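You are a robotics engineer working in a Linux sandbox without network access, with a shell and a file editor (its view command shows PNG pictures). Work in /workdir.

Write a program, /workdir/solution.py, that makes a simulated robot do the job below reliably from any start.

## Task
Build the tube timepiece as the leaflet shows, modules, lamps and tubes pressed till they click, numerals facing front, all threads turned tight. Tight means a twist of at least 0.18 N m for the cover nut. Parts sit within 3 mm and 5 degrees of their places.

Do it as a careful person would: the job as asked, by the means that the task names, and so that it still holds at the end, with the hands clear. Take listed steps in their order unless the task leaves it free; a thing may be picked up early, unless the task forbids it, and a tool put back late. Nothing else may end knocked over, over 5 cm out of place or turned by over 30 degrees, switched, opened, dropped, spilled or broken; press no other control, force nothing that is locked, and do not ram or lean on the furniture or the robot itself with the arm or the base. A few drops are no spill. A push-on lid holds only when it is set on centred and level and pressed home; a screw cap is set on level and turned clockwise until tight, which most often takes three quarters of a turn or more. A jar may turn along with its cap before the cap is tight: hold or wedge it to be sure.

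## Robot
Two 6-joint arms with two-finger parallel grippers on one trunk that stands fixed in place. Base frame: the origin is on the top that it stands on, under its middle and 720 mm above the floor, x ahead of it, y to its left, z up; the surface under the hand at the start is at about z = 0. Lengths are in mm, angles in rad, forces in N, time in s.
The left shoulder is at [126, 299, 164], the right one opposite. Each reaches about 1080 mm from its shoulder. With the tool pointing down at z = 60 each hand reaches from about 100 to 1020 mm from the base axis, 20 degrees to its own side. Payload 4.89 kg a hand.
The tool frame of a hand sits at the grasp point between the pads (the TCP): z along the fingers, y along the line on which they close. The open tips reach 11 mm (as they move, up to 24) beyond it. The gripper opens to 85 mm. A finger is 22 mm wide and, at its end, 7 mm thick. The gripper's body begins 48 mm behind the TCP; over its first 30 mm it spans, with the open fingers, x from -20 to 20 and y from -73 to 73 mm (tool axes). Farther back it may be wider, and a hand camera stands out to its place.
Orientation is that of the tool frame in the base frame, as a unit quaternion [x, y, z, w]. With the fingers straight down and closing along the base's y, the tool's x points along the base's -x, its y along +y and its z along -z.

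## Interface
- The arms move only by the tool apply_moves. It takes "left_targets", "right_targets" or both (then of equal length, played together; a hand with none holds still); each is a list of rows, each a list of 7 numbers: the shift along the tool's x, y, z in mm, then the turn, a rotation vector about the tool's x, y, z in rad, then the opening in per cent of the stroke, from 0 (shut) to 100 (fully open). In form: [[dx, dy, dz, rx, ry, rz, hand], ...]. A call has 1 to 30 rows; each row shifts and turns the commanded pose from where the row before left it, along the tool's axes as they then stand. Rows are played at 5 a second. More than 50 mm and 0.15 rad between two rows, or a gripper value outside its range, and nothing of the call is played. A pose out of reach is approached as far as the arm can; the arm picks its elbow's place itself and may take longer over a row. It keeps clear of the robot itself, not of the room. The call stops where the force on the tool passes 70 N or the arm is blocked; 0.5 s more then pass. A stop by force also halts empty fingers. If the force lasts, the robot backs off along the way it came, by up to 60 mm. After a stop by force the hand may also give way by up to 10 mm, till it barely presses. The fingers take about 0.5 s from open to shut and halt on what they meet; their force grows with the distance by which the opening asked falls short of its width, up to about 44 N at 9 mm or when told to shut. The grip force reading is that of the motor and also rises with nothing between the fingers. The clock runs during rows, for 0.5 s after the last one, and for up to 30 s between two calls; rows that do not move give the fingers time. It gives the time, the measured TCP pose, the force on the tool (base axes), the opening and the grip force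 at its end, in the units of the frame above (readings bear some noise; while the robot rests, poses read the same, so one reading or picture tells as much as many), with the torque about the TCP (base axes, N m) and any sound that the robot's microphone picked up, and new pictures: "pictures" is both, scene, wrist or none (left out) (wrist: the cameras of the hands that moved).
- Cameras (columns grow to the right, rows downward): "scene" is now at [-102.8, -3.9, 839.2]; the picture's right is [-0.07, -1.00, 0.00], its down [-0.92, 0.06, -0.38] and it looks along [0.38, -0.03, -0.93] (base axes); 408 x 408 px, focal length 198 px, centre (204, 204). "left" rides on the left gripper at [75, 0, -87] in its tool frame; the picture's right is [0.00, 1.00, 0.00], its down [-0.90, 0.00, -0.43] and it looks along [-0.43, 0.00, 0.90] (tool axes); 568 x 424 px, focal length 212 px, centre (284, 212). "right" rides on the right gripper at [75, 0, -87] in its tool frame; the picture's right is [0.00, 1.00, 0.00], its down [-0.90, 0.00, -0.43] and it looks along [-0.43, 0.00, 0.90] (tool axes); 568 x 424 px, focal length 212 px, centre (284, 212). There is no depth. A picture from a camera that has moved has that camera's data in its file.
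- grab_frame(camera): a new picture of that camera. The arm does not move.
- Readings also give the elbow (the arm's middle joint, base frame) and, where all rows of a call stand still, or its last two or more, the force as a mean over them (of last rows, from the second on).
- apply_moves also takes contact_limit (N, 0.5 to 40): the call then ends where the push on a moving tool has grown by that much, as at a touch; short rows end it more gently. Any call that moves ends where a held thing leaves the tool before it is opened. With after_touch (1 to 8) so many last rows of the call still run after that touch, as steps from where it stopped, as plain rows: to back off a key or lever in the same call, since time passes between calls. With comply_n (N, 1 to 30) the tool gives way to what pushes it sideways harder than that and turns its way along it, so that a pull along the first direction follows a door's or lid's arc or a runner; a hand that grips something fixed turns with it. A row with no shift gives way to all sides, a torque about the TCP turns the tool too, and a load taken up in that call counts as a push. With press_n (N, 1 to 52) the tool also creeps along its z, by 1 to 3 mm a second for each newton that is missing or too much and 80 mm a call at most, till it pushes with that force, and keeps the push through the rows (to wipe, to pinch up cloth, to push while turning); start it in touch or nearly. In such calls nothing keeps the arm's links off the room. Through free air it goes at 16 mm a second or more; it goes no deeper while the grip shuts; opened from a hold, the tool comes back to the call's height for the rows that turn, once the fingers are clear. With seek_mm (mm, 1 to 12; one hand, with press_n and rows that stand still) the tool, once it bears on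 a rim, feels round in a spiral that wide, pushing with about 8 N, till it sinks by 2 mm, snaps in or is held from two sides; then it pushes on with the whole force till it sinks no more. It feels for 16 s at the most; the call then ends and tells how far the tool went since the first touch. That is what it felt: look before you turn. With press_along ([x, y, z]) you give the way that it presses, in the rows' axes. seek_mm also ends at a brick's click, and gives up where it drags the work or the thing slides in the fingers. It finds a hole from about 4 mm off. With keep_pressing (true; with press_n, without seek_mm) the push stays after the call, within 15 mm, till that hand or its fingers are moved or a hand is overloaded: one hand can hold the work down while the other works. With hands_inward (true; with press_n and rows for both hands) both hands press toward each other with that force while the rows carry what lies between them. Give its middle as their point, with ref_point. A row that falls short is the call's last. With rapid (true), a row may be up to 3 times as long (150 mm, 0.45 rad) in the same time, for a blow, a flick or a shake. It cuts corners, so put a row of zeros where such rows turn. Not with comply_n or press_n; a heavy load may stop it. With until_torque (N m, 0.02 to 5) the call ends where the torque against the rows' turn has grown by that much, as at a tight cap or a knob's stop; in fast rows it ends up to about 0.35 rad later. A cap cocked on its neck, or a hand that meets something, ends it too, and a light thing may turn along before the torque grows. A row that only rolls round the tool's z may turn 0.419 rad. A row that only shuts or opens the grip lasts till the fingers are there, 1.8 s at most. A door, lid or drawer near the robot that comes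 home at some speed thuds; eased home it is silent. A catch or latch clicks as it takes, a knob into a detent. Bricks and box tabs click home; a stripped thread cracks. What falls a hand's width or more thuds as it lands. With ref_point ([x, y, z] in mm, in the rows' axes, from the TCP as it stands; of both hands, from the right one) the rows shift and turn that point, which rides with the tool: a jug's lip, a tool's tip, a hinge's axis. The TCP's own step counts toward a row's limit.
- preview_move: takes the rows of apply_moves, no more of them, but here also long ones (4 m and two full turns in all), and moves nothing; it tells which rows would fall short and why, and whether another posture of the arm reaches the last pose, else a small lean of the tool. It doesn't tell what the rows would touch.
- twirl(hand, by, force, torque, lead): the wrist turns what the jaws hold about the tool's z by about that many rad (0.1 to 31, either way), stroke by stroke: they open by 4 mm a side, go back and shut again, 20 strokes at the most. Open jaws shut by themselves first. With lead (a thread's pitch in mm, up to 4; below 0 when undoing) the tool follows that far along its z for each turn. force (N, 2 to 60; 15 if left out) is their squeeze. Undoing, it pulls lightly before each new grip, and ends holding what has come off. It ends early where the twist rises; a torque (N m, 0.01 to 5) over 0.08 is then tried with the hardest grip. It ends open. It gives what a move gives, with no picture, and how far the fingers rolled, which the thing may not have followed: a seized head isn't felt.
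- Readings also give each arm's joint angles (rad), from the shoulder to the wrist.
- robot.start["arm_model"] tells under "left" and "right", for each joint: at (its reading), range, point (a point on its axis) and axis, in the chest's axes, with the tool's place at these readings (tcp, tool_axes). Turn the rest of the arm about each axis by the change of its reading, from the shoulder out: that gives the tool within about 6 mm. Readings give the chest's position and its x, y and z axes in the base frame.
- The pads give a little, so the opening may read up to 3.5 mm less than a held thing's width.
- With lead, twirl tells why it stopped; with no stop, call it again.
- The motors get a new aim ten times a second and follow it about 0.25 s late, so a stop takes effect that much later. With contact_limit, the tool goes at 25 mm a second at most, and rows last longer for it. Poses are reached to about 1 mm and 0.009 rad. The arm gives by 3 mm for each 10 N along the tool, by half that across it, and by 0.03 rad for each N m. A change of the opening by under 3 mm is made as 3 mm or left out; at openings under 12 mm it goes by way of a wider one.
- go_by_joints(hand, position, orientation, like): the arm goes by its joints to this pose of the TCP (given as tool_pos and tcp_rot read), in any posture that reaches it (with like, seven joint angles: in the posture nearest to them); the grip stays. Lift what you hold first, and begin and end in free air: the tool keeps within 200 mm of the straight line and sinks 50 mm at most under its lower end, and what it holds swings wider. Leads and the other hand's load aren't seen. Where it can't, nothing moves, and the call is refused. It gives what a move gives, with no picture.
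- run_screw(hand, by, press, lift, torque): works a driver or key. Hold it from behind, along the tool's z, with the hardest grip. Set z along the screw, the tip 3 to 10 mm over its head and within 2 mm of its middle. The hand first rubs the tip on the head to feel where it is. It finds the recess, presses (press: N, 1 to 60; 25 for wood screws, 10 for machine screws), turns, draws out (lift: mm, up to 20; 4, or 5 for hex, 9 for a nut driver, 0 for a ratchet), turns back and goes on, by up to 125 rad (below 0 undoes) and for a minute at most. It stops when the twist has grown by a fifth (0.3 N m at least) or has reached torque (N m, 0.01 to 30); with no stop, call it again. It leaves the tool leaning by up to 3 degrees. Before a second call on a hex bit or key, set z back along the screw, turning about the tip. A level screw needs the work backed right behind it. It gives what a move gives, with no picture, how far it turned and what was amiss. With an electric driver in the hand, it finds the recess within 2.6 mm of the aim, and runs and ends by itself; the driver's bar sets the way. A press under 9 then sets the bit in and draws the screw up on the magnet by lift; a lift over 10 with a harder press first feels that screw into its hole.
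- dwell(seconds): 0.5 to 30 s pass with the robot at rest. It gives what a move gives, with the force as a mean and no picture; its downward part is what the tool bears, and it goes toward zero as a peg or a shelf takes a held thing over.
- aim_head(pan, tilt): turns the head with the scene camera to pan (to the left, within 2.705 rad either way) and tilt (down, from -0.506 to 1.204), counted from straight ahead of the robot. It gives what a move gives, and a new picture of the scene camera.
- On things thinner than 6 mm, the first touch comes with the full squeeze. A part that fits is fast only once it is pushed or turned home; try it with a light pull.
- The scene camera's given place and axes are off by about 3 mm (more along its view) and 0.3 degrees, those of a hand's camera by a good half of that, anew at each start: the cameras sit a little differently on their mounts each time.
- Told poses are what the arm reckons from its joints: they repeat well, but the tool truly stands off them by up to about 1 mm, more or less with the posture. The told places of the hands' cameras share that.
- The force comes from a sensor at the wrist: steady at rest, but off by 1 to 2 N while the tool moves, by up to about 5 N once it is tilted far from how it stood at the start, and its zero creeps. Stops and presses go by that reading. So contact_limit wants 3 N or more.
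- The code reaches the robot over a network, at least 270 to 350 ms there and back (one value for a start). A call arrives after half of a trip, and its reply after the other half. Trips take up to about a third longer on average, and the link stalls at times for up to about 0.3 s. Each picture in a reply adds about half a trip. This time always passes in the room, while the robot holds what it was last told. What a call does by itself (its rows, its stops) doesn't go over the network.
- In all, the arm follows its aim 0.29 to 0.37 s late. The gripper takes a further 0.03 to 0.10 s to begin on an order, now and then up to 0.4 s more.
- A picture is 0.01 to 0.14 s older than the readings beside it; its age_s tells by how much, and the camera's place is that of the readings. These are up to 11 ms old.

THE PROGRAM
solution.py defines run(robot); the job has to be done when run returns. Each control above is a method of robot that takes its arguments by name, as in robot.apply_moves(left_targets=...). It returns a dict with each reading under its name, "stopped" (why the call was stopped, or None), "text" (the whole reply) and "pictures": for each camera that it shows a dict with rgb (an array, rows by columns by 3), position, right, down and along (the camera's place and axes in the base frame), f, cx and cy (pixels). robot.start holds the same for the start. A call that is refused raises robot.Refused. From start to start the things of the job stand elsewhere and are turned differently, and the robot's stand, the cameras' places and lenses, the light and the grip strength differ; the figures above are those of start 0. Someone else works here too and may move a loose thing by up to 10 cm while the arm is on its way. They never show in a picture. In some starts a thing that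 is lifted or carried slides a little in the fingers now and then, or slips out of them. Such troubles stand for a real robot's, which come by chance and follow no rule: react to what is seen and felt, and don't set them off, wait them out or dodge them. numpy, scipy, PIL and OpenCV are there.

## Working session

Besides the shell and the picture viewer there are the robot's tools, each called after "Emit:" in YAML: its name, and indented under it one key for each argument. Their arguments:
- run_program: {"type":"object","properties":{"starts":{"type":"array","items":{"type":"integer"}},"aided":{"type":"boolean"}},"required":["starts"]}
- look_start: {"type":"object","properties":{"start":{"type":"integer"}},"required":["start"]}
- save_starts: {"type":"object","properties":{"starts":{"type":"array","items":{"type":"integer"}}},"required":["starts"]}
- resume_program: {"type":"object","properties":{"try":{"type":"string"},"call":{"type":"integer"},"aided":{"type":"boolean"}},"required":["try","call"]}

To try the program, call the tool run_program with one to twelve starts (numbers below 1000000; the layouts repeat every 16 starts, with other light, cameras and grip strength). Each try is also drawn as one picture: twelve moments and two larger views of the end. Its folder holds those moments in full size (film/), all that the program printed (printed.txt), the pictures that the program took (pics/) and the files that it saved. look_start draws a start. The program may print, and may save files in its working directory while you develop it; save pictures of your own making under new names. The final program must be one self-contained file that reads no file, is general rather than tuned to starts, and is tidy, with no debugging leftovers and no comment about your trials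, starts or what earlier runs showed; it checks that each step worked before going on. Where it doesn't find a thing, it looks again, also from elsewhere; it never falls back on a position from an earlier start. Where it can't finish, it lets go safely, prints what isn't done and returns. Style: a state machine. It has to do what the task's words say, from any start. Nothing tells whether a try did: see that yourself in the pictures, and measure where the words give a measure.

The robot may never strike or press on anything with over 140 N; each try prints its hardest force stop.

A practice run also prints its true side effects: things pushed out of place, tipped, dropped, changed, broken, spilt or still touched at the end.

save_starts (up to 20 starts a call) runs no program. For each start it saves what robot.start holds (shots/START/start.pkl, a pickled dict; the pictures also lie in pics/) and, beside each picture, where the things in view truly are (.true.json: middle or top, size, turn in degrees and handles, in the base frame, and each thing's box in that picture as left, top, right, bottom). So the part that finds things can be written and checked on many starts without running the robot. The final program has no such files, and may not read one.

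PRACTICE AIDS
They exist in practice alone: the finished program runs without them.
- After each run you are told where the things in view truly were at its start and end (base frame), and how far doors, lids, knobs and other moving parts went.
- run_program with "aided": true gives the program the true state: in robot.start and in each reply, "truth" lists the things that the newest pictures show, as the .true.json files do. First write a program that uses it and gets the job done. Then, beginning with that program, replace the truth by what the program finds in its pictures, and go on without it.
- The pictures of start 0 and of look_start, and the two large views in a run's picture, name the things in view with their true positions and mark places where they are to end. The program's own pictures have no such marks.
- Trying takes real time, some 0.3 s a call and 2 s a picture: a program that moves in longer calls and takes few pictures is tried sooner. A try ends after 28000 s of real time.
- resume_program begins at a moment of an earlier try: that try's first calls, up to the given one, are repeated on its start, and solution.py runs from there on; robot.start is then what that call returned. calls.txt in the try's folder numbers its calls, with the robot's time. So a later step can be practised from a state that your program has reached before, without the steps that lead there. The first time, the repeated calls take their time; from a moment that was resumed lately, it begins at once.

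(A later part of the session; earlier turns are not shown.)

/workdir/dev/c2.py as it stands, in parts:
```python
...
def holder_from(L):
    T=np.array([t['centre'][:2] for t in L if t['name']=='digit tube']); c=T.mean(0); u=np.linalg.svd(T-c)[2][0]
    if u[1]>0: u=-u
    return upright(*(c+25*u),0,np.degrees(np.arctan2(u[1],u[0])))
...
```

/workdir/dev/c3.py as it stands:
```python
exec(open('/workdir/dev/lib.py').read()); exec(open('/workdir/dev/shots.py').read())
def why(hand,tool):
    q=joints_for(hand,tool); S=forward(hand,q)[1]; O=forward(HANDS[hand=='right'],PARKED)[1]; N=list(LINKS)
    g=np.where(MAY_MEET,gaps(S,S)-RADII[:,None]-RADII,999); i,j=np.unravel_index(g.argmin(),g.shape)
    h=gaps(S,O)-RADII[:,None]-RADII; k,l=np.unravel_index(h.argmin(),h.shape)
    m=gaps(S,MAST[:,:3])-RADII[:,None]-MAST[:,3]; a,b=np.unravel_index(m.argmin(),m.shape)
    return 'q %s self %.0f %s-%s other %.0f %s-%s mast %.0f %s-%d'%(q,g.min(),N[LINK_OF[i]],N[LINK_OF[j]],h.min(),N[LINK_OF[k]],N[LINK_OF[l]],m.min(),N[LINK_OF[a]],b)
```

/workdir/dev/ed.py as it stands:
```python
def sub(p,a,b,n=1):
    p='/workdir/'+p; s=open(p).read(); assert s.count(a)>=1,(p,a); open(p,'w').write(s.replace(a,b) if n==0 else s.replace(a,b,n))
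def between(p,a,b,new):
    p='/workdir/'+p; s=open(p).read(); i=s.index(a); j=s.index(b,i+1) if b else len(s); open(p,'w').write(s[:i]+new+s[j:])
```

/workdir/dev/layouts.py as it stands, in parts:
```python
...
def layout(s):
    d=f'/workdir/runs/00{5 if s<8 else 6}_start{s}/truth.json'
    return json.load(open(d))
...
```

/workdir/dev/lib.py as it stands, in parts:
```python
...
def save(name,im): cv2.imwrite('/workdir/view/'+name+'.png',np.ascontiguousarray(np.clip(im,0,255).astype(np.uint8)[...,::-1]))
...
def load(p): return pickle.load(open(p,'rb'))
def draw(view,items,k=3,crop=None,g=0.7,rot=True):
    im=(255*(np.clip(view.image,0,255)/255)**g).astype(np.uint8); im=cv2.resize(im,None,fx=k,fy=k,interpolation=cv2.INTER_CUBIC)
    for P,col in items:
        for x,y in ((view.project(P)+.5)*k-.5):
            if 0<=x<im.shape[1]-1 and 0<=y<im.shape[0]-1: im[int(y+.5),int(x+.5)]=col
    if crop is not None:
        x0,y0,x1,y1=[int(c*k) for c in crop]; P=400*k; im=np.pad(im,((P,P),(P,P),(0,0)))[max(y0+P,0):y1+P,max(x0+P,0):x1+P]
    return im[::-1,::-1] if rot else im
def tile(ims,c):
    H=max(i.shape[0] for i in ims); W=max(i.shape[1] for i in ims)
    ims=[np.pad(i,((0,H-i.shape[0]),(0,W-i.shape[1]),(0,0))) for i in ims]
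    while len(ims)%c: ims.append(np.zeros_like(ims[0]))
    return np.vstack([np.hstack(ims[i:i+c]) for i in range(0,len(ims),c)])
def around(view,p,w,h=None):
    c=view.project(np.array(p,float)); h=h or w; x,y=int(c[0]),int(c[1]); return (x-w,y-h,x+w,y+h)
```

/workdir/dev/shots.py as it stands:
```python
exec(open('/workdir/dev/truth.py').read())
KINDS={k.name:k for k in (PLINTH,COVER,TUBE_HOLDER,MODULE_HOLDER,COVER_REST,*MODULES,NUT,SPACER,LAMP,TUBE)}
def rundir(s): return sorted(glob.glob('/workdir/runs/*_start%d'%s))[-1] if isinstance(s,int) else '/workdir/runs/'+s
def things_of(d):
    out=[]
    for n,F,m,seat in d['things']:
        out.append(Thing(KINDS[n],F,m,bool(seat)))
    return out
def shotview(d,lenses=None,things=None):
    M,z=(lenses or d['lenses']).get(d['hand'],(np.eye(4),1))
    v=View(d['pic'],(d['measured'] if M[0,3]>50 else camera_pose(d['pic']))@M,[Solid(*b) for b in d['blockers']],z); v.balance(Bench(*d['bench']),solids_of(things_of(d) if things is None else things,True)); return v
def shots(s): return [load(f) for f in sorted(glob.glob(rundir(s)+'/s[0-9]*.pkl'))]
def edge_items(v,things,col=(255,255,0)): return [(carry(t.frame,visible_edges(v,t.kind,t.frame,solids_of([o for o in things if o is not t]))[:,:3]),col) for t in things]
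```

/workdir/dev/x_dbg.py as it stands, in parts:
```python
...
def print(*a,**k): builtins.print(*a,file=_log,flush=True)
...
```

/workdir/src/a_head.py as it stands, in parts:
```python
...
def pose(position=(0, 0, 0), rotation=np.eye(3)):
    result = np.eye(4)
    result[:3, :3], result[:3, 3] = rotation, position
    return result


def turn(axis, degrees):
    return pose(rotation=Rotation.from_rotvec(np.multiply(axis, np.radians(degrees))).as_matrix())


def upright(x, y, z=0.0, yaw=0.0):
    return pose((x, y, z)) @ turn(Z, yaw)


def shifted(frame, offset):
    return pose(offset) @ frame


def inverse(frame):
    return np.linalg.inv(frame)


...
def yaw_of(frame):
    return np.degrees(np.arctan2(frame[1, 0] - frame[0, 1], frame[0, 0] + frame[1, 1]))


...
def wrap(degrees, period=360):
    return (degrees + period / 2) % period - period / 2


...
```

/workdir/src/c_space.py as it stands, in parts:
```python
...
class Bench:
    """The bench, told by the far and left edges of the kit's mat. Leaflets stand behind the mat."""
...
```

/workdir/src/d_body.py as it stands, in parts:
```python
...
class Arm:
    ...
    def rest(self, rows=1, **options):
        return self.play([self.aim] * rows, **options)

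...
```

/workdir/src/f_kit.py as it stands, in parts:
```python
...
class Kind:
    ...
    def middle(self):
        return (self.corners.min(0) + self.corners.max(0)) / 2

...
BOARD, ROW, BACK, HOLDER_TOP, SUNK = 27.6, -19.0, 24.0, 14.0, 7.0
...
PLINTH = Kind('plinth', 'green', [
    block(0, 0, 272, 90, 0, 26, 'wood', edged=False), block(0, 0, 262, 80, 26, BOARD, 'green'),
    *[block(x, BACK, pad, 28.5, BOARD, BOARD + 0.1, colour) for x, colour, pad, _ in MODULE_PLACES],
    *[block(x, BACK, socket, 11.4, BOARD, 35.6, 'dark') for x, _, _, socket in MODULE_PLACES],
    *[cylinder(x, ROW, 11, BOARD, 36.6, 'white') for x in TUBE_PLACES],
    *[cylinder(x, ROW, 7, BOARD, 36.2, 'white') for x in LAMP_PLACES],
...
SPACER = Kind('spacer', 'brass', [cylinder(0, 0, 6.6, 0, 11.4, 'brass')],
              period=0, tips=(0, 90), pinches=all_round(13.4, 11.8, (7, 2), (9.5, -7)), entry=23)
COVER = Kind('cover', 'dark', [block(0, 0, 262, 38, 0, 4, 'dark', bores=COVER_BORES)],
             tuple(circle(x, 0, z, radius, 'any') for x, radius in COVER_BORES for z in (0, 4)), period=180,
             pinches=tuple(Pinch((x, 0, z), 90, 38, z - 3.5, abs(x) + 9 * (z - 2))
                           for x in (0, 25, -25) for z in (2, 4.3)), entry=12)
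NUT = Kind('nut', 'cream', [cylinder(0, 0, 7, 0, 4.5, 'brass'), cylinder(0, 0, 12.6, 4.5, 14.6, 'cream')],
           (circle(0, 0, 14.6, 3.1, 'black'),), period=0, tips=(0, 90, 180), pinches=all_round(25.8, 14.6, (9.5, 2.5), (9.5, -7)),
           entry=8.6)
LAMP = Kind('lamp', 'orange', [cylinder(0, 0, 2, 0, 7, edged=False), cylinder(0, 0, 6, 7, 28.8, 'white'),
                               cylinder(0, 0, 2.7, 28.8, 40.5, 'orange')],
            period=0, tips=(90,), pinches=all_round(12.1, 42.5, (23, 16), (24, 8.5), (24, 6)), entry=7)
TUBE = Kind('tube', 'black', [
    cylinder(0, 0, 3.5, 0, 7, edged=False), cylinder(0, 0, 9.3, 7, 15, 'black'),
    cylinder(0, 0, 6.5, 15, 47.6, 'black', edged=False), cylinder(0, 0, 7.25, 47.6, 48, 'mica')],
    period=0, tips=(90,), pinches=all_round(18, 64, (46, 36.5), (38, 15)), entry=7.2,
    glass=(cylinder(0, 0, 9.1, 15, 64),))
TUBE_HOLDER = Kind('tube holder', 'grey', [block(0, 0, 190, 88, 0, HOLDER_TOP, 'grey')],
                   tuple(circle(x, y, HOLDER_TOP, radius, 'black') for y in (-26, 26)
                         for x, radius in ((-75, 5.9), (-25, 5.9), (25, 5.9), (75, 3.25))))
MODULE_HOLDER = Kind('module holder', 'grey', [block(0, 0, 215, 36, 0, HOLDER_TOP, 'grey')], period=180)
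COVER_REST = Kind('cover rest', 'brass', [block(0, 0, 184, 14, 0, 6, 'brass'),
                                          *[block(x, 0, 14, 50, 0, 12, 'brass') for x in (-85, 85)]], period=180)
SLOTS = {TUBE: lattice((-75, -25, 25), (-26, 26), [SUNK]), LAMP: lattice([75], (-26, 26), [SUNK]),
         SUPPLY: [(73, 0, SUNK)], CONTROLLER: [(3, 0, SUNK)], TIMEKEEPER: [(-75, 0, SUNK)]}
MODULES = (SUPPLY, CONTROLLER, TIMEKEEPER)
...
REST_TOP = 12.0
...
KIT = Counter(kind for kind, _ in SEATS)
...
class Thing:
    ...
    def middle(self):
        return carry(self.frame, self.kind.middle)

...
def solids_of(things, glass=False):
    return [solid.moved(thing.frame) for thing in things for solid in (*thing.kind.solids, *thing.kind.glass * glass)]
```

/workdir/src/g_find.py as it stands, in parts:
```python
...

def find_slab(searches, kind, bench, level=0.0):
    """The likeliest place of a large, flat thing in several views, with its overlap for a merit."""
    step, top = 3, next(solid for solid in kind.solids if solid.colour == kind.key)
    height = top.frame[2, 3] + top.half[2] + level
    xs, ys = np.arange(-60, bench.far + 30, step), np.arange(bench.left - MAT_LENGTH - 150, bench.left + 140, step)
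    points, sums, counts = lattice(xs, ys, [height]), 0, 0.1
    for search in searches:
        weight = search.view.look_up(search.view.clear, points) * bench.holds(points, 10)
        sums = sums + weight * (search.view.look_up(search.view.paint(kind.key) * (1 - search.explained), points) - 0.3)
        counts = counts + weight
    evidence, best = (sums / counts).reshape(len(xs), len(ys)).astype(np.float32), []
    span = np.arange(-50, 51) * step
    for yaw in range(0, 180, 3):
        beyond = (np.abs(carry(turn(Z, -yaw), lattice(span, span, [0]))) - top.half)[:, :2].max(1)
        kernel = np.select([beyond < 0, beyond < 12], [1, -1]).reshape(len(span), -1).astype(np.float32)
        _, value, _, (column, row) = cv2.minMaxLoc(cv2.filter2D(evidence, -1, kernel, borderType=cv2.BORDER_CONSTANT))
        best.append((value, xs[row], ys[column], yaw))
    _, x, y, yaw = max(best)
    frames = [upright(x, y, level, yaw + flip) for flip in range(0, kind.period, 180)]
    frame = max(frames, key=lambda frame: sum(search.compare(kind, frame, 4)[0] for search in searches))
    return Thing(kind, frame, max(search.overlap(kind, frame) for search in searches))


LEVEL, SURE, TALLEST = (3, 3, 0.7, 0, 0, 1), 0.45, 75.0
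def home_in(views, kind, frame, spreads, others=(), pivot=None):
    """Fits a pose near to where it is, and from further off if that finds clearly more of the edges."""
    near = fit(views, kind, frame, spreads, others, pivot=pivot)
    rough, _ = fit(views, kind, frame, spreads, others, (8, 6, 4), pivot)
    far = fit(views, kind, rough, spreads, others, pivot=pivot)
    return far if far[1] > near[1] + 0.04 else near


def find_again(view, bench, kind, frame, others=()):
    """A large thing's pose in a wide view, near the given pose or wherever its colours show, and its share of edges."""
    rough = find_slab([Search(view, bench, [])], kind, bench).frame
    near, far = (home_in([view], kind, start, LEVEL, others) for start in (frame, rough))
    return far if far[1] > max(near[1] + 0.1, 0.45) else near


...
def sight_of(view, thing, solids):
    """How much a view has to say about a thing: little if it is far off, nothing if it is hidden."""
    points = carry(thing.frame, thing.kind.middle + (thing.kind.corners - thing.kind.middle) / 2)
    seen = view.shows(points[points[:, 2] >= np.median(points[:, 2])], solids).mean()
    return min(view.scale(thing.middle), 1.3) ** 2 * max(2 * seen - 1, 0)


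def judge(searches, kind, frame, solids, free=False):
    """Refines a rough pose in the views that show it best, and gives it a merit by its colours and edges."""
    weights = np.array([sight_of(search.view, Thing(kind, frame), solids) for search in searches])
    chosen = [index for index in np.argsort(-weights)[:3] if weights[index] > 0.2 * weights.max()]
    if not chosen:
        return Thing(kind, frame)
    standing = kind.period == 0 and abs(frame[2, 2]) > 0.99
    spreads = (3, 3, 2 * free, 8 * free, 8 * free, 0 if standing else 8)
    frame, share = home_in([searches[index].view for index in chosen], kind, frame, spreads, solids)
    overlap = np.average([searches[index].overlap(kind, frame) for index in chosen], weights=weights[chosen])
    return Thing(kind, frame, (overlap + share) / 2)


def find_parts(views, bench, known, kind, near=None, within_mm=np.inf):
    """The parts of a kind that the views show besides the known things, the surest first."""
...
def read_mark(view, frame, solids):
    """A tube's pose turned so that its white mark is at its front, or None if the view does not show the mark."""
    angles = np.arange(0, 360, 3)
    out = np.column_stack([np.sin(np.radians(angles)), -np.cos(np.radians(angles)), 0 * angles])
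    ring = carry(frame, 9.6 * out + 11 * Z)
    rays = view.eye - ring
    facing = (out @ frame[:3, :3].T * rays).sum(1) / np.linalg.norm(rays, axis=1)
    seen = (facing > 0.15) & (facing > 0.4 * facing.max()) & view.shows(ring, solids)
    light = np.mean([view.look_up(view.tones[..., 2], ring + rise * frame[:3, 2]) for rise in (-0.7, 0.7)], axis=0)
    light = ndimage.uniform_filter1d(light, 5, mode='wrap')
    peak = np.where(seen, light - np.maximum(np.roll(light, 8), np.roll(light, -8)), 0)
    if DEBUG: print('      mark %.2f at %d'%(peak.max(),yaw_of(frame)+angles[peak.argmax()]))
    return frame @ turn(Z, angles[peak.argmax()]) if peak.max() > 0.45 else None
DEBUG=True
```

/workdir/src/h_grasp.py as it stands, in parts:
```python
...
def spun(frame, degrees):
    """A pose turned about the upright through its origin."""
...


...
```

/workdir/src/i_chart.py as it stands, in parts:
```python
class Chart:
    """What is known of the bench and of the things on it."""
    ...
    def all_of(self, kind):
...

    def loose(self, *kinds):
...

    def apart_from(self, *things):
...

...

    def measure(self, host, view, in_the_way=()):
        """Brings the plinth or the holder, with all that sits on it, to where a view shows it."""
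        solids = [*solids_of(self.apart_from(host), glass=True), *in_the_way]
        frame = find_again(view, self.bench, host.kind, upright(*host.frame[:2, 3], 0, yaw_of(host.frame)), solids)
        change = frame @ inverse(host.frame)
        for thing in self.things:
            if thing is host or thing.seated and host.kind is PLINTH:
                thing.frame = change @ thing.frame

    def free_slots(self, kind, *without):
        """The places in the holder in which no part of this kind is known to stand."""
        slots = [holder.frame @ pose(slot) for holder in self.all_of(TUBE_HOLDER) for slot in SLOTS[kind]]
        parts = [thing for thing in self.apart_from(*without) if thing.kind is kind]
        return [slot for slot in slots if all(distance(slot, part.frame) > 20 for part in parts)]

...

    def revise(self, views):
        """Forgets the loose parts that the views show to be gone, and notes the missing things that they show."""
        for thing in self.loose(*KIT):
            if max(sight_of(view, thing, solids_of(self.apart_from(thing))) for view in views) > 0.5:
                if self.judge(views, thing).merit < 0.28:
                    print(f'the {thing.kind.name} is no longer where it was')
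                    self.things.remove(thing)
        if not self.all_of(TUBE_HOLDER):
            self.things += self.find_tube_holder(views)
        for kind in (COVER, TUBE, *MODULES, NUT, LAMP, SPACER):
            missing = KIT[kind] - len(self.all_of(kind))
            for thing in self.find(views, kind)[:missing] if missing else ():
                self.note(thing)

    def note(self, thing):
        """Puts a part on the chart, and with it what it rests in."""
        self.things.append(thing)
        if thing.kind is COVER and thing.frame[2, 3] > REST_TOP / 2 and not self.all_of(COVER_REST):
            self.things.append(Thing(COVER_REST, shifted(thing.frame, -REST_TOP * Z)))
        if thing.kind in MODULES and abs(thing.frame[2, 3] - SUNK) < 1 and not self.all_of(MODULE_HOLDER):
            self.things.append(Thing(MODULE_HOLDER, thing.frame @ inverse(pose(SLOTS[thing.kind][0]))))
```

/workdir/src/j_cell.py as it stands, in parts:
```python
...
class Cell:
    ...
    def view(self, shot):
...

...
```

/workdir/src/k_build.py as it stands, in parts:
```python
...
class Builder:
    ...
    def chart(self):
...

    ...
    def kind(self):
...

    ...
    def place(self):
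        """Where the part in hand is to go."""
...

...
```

```bash
cd /workdir && cat > /tmp/e.py <<'E'
exec(open('/workdir/dev/ed.py').read())
# merit: glass parts by their edges
sub('src/g_find.py',"    return Thing(kind, frame, (overlap + share) / 2)","    return Thing(kind, frame, np.average([overlap, share], weights=(1, 4 if kind.glass else 1)))")
sub('src/g_find.py',"spreads = (3, 3, 2 * free, 8 * free, 8 * free, 0 if standing else 8)","spreads = (3, 3, 4 * free, 8 * free, 8 * free, 0 if standing else 8)")
sub('src/g_find.py',"peak.max() > 0.45","peak.max() > 0.22")
between('src/i_chart.py','    def measure(','    def free_slots','''    def measure(self, host, view, afresh=False):
        """Brings the plinth or the holder, with all that sits on it, to where a view shows it. Returns if it does.

        Afresh it is looked for all over the view.
        """
        solids = solids_of([thing for thing in self.things if thing is not host], glass=True)
        frame = upright(*host.frame[:2, 3], 0, yaw_of(host.frame))
        frame, share = (find_again(view, self.bench, host.kind, frame, solids) if afresh
                        else home_in([view], host.kind, frame, LEVEL, solids))
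        if share < SURE:
            return False
        change = frame @ inverse(host.frame)
        for thing in self.things:
            if thing is host or thing.seated and host.kind is PLINTH:
                thing.frame = change @ thing.frame
        return True

''')
between('src/i_chart.py','    def find_slab(','    def revise','''    def best_of(self, views, kind, frames, free=False):
        """The thing that comes of the rough pose that fits best, each also tried further along its length."""
        searches, solids = self.searches(views), solids_of(self.apart_from())
        best = max((judge(searches, kind, frame, solids, free) for frame in frames), key=lambda thing: thing.merit)
        others = [judge(searches, kind, best.frame @ pose(x * X), solids, free) for x in (-26, -13, -5, 5, 13, 26)]
        return max(best, *others, key=lambda thing: thing.merit)

    def find_cover(self, views):
        """The cover: level on its rest or on the bench, or else aslant on whatever it has fallen on."""
        searches = self.searches(views)
        frames = [find_slab(searches, COVER, self.bench, level).frame for level in (REST_TOP, 0)]
        cover = self.best_of(views, COVER, frames)
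        if 0.15 < cover.merit < 0.62:
            frames += [find_slab(searches, COVER, self.bench, level).frame for level in (24, 40)]
            frames = [frame @ turn(Y, pitch) @ turn(X, roll) for frame in frames
                      for pitch, roll in ((0, 0), (9, 0), (-9, 0), (0, 25), (0, -25))]
            cover = max(cover, self.best_of(views, COVER, frames, free=True), key=lambda thing: thing.merit)
        return [cover] if cover.merit > SURE else []

    def find_tube_holder(self, views):
        """The holder, turned so that the tubes in it stand at their end."""
        def tubes_at_end(frame):
            return sum(self.judge(views, Thing(TUBE, frame @ pose(slot))).merit for slot in SLOTS[TUBE][:2])

        rough = find_slab(self.searches(views), TUBE_HOLDER, self.bench).frame
        holder = self.best_of(views, TUBE_HOLDER, [rough, spun(rough, 180)])
        holder.frame = max(holder.frame, spun(holder.frame, 180), key=tubes_at_end)
        return [holder] if holder.merit > SURE else []

    def find_module_holder(self, views):
        """The holder, from its own colour or from the modules that stand in it."""
        frames = [thing.frame @ inverse(pose(SLOTS[thing.kind][0])) for thing in self.loose(*MODULES)
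                  if abs(thing.frame[2, 3] - SUNK) < 1]
        holder = self.best_of(views, MODULE_HOLDER, [find_slab(self.searches(views), MODULE_HOLDER, self.bench).frame, *frames])
        return [holder] if holder.merit > SURE else []

    def find(self, views, kind, near=None, within_mm=np.inf):
        """Things of a kind that the views show and that are not on the chart.

        Tubes are looked for outside of their holder only near a given place.
        """
        if kind is COVER:
            return self.find_cover(views)
        if kind is TUBE:
            tubes = [self.judge(views, Thing(TUBE, slot)) for slot in self.free_slots(TUBE)]
            tubes = [tube for tube in tubes if tube.merit > SURE]
            if tubes or near is None:
                return tubes
        return find_parts(views, self.bench, self.apart_from(), kind, near, within_mm)

''')
between('src/i_chart.py','        for kind in (COVER, TUBE',None,'''        for kind in (COVER, TUBE, *MODULES, NUT, LAMP, SPACER):
            missing = KIT[kind] - len(self.all_of(kind))
            for thing in self.find(views, kind)[:missing] if missing else ():
                self.note(thing)
        if not self.all_of(MODULE_HOLDER):
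            self.things += self.find_module_holder(views)

    def note(self, thing):
        """Puts a part on the chart, and with the cover its rest."""
        self.things.append(thing)
        if thing.kind is COVER and abs(thing.frame[2, 3] - REST_TOP) < 1 and not self.all_of(COVER_REST):
            self.things.append(Thing(COVER_REST, shifted(thing.frame, -REST_TOP * Z)))
''')
E
python3 /tmp/e.py; ls dev; cat > dev/s1.py <<'E'
# offline survey on recorded shots
exec(open('/workdir/dev/c3.py').read())
from multiprocessing import Pool
import time,re
DEBUG=False
def one(r):
    L=open(r+'/log.txt').read().split('[survey]')[0]; N=int(re.findall(r'shot (\d+)',L)[-1])+1
    S=[load(r+'/s%03d.pkl'%i) for i in range(N+1)]; after=S[N]; c=Chart(Bench(*after['bench'])); c.things=[things_of(after)[0]]
    V=[shotview(d,after['lenses'],c.things) for d in S[:N]]; t0=time.process_time(); c.revise(V); dt=time.process_time()-t0
    T={}
    for d in S[:N]:
        for t in d['truth']: T[t['name'],round(t['centre'][0]/9),round(t['centre'][1]/9)]=t
    names={**NAMES,TUBE_HOLDER:'tube holder',MODULE_HOLDER:'module holder',COVER_REST:'cover rest'}; out=[]
    for t in c.things[1:]:
        m=min([(np.linalg.norm(t.middle[:2]-u['centre'][:2]),u['yaw']) for u in T.values() if u['name']==names[t.kind]],default=(999,0))
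        if m[0]>3 or t.kind in(TUBE_HOLDER,MODULE_HOLDER,COVER): out.append('%s %.1f/%.0f m%.2f'%(t.kind.name[:8],m[0],wrap(m[1]-yaw_of(t.frame),90),t.merit))
    miss=KIT-Counter(t.kind for t in c.things)
    return '%s %.0fs miss %s tubes>=%.2f | %s'%(r[-11:],dt,[k.name[:6] for k in miss.elements()],min([t.merit for t in c.all_of(TUBE)],default=0),'; '.join(out))
with Pool(2) as p: print('\n'.join(p.map(one,sorted(glob.glob('/workdir/runs/04[05]_*')))))
E
time python3 dev/s1.py
```

```text
base.py
c1.py
c2.py
c3.py
c4.py
c5.py
c6.py
d1.py
d2.py
e1.py
e10.py
e11.py
e12.py
e13.py
e14.py
e15.py
e16.py
e17.py
e18.py
e19.py
e2.py
e20.py
e21.py
e22.py
e23.py
e3.py
e30.py
e31.py
e32.py
e4.py
e5.py
e6.py
e7.py
e8.py
e9.py
ed.py
f1.py
g1.py
g2.py
g3.py
g4.py
g5.py
geo.py
gfit.py
h1.py
h2.py
h3.py
h4.py
h5.py
k1.py
kin0.py
layouts.py
lib.py
m1.py
oldprims.py
p1.py
p2.py
p3.py
p4.py
p5.py
prevfit.py
rs.py
shots.py
show.py
t1.py
t2.py
t3.py
t4.py
t5.py
t6.py
t7.py
t8.py
truth.py
v1.py
v2.py
v3.py
v4.py
v5.py
v6.py
v7.py
v8.py
v9.py
vs.py
x_body.py
x_dbg.py
x_rig.py
040_start16 15s miss [] tubes>=0.59 | tube hol 999.0/1 m0.56; cover 1.0/-0 m0.70; cover re 999.0/2 m0.00; lamp 50.6/-1 m0.75; module h 999.0/2 m0.68
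040_start17 14s miss [] tubes>=0.59 | tube hol 2.9/-0 m0.58; cover 0.7/-0 m0.77; module h 1.2/-0 m0.74
040_start18 15s miss [] tubes>=0.57 | tube hol 999.0/0 m0.57; cover 1.6/-0 m0.64; module h 1.7/-0 m0.67
040_start19 18s miss [] tubes>=0.66 | tube hol 999.0/-17 m0.58; cover 1.3/0 m0.73
040_start20 17s miss [] tubes>=0.57 | tube hol 0.4/-0 m0.63; cover 0.2/-0 m0.69; module h 1.2/-0 m0.65
040_start22 16s miss [] tubes>=0.48 | tube hol 0.8/-1 m0.56; cover 0.4/-0 m0.67
040_start23 16s miss [] tubes>=0.52 | tube hol 0.9/-0 m0.58; cover 1.8/-0 m0.70; module h 337.2/4 m0.46
040_start25 16s miss [] tubes>=0.54 | tube hol 0.7/0 m0.60; cover 1.3/0 m0.75; supply m 5.0/8 m0.54; controll 12.6/-3 m0.52; module h 8.8/-0 m0.57
040_start27 25s miss [] tubes>=0.57 | tube hol 3.2/0 m0.54; cover 0.3/-0 m0.71; supply m 5.2/1 m0.92; nut 4.1/-4 m0.62; module h 999.0/1 m0.61
040_start28 18s miss [] tubes>=0.68 | tube hol 4.2/-0 m0.60; cover 0.7/0 m0.63; module h 5.1/-0 m0.52
040_start29 16s miss [] tubes>=0.58 | tube hol 4.4/1 m0.56; cover 0.9/0 m0.69
040_start30 24s miss ['tube'] tubes>=0.48 | tube hol 999.0/0 m0.54; cover 0.9/-0 m0.67; module h 999.0/-0 m0.62
045_start18 14s miss [] tubes>=0.67 | tube hol 999.0/-0 m0.57; cover 1.1/-1 m0.73; module h 5.1/-0 m0.63
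045_start20 15s miss [] tubes>=0.53 | tube hol 0.7/-0 m0.60; cover 0.3/-0 m0.72; module h 1.4/-0 m0.61
045_start22 15s miss [] tubes>=0.51 | tube hol 0.4/-1 m0.58; cover 0.4/-0 m0.70; module h 999.0/-0 m0.58
045_start24 14s miss [] tubes>=0.53 | tube hol 4.2/0 m0.55; cover 1.3/0 m0.76; module h 1.2/1 m0.60
045_start26 15s miss [] tubes>=0.73 | tube hol 999.0/25 m0.60; cover 1.7/0 m0.70; module h 854.5/-0 m0.59
045_start27 15s miss [] tubes>=0.49 | tube hol 3.0/-1 m0.58; cover 1.1/-0 m0.70; supply m 4.8/0 m0.89; module h 999.0/0 m0.69
045_start28 13s miss [] tubes>=0.66 | tube hol 3.8/-1 m0.61; cover 2.1/0 m0.65; module h 27.6/-0 m0.54
045_start29 15s miss [] tubes>=0.48 | tube hol 2.7/0 m0.55; cover 0.7/0 m0.74
045_start30 24s miss [] tubes>=0.50 | tube hol 999.0/0 m0.57; cover 1.1/-1 m0.67; module h 999.0/-0 m0.66
045_start31 14s miss [] tubes>=0.52 | tube hol 1.3/-0 m0.60; cover 0.7/-1 m0.76; module h 2.3/-1 m0.70
real	3m18.202s
user	6m4.551s
sys	0m2.555s
```

```bash
cd /workdir && cat > dev/v1.py <<'E'
exec(open('/workdir/dev/c3.py').read())
import re
DEBUG=False; ims=[]
for r in ('045_start24','040_start29'):
    r=rundir(r); L=open(r+'/log.txt').read().split('[survey]')[0]; N=int(re.findall(r'shot (\d+)',L)[-1])+1
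    S=[load(r+'/s%03d.pkl'%i) for i in range(N+1)]; after=S[N]; c=Chart(Bench(*after['bench'])); c.things=[things_of(after)[0]]
    V=[shotview(d,after['lenses'],c.things) for d in S[:N]]; H=c.find_tube_holder(V)[0]
    w=[sight_of(v,H,solids_of(c.things)) for v in V]; print(np.round(w,2),H.frame[:3,3],holder_from(layout(int(r[-2:])%16))[:3,3],[t for d in S for t in d['truth'] if t['name']=='tube holder'][0])
    for i in np.argsort(w)[::-1][:2]: ims.append(draw(V[i],edge_items(V[i],[H]),4,around(V[i],H.middle,110,75)))
save('a',tile(ims,2))
E
python3 dev/v1.py | cut -c1-330
```

```text
[0.   0.3  0.   0.   0.37 0.16 0.48 0.53 0.   0.29 0.   0.  ] [312.99 296.88   0.  ] [311.6  300.77   0.  ] {'name': 'tube holder', 'centre': [312.0, 301.0, 7.0], 'size': [190.0, 88.0, 14.0], 'yaw': -85.0, 'tilt': 0, 'foot_top_z': [0.0, 14.0]}
[0.   0.   0.73 0.   0.59 0.28 0.42 0.   1.4  0.54 0.   0.  ] [363.89 298.26   0.  ] [365.12 294.05   0.  ] {'name': 'tube holder', 'centre': [365.0, 294.0, 7.0], 'size': [190.0, 88.0, 14.0], 'yaw': -86.0, 'tilt': 0, 'foot_top_z': [0.0, 14.0]}
```

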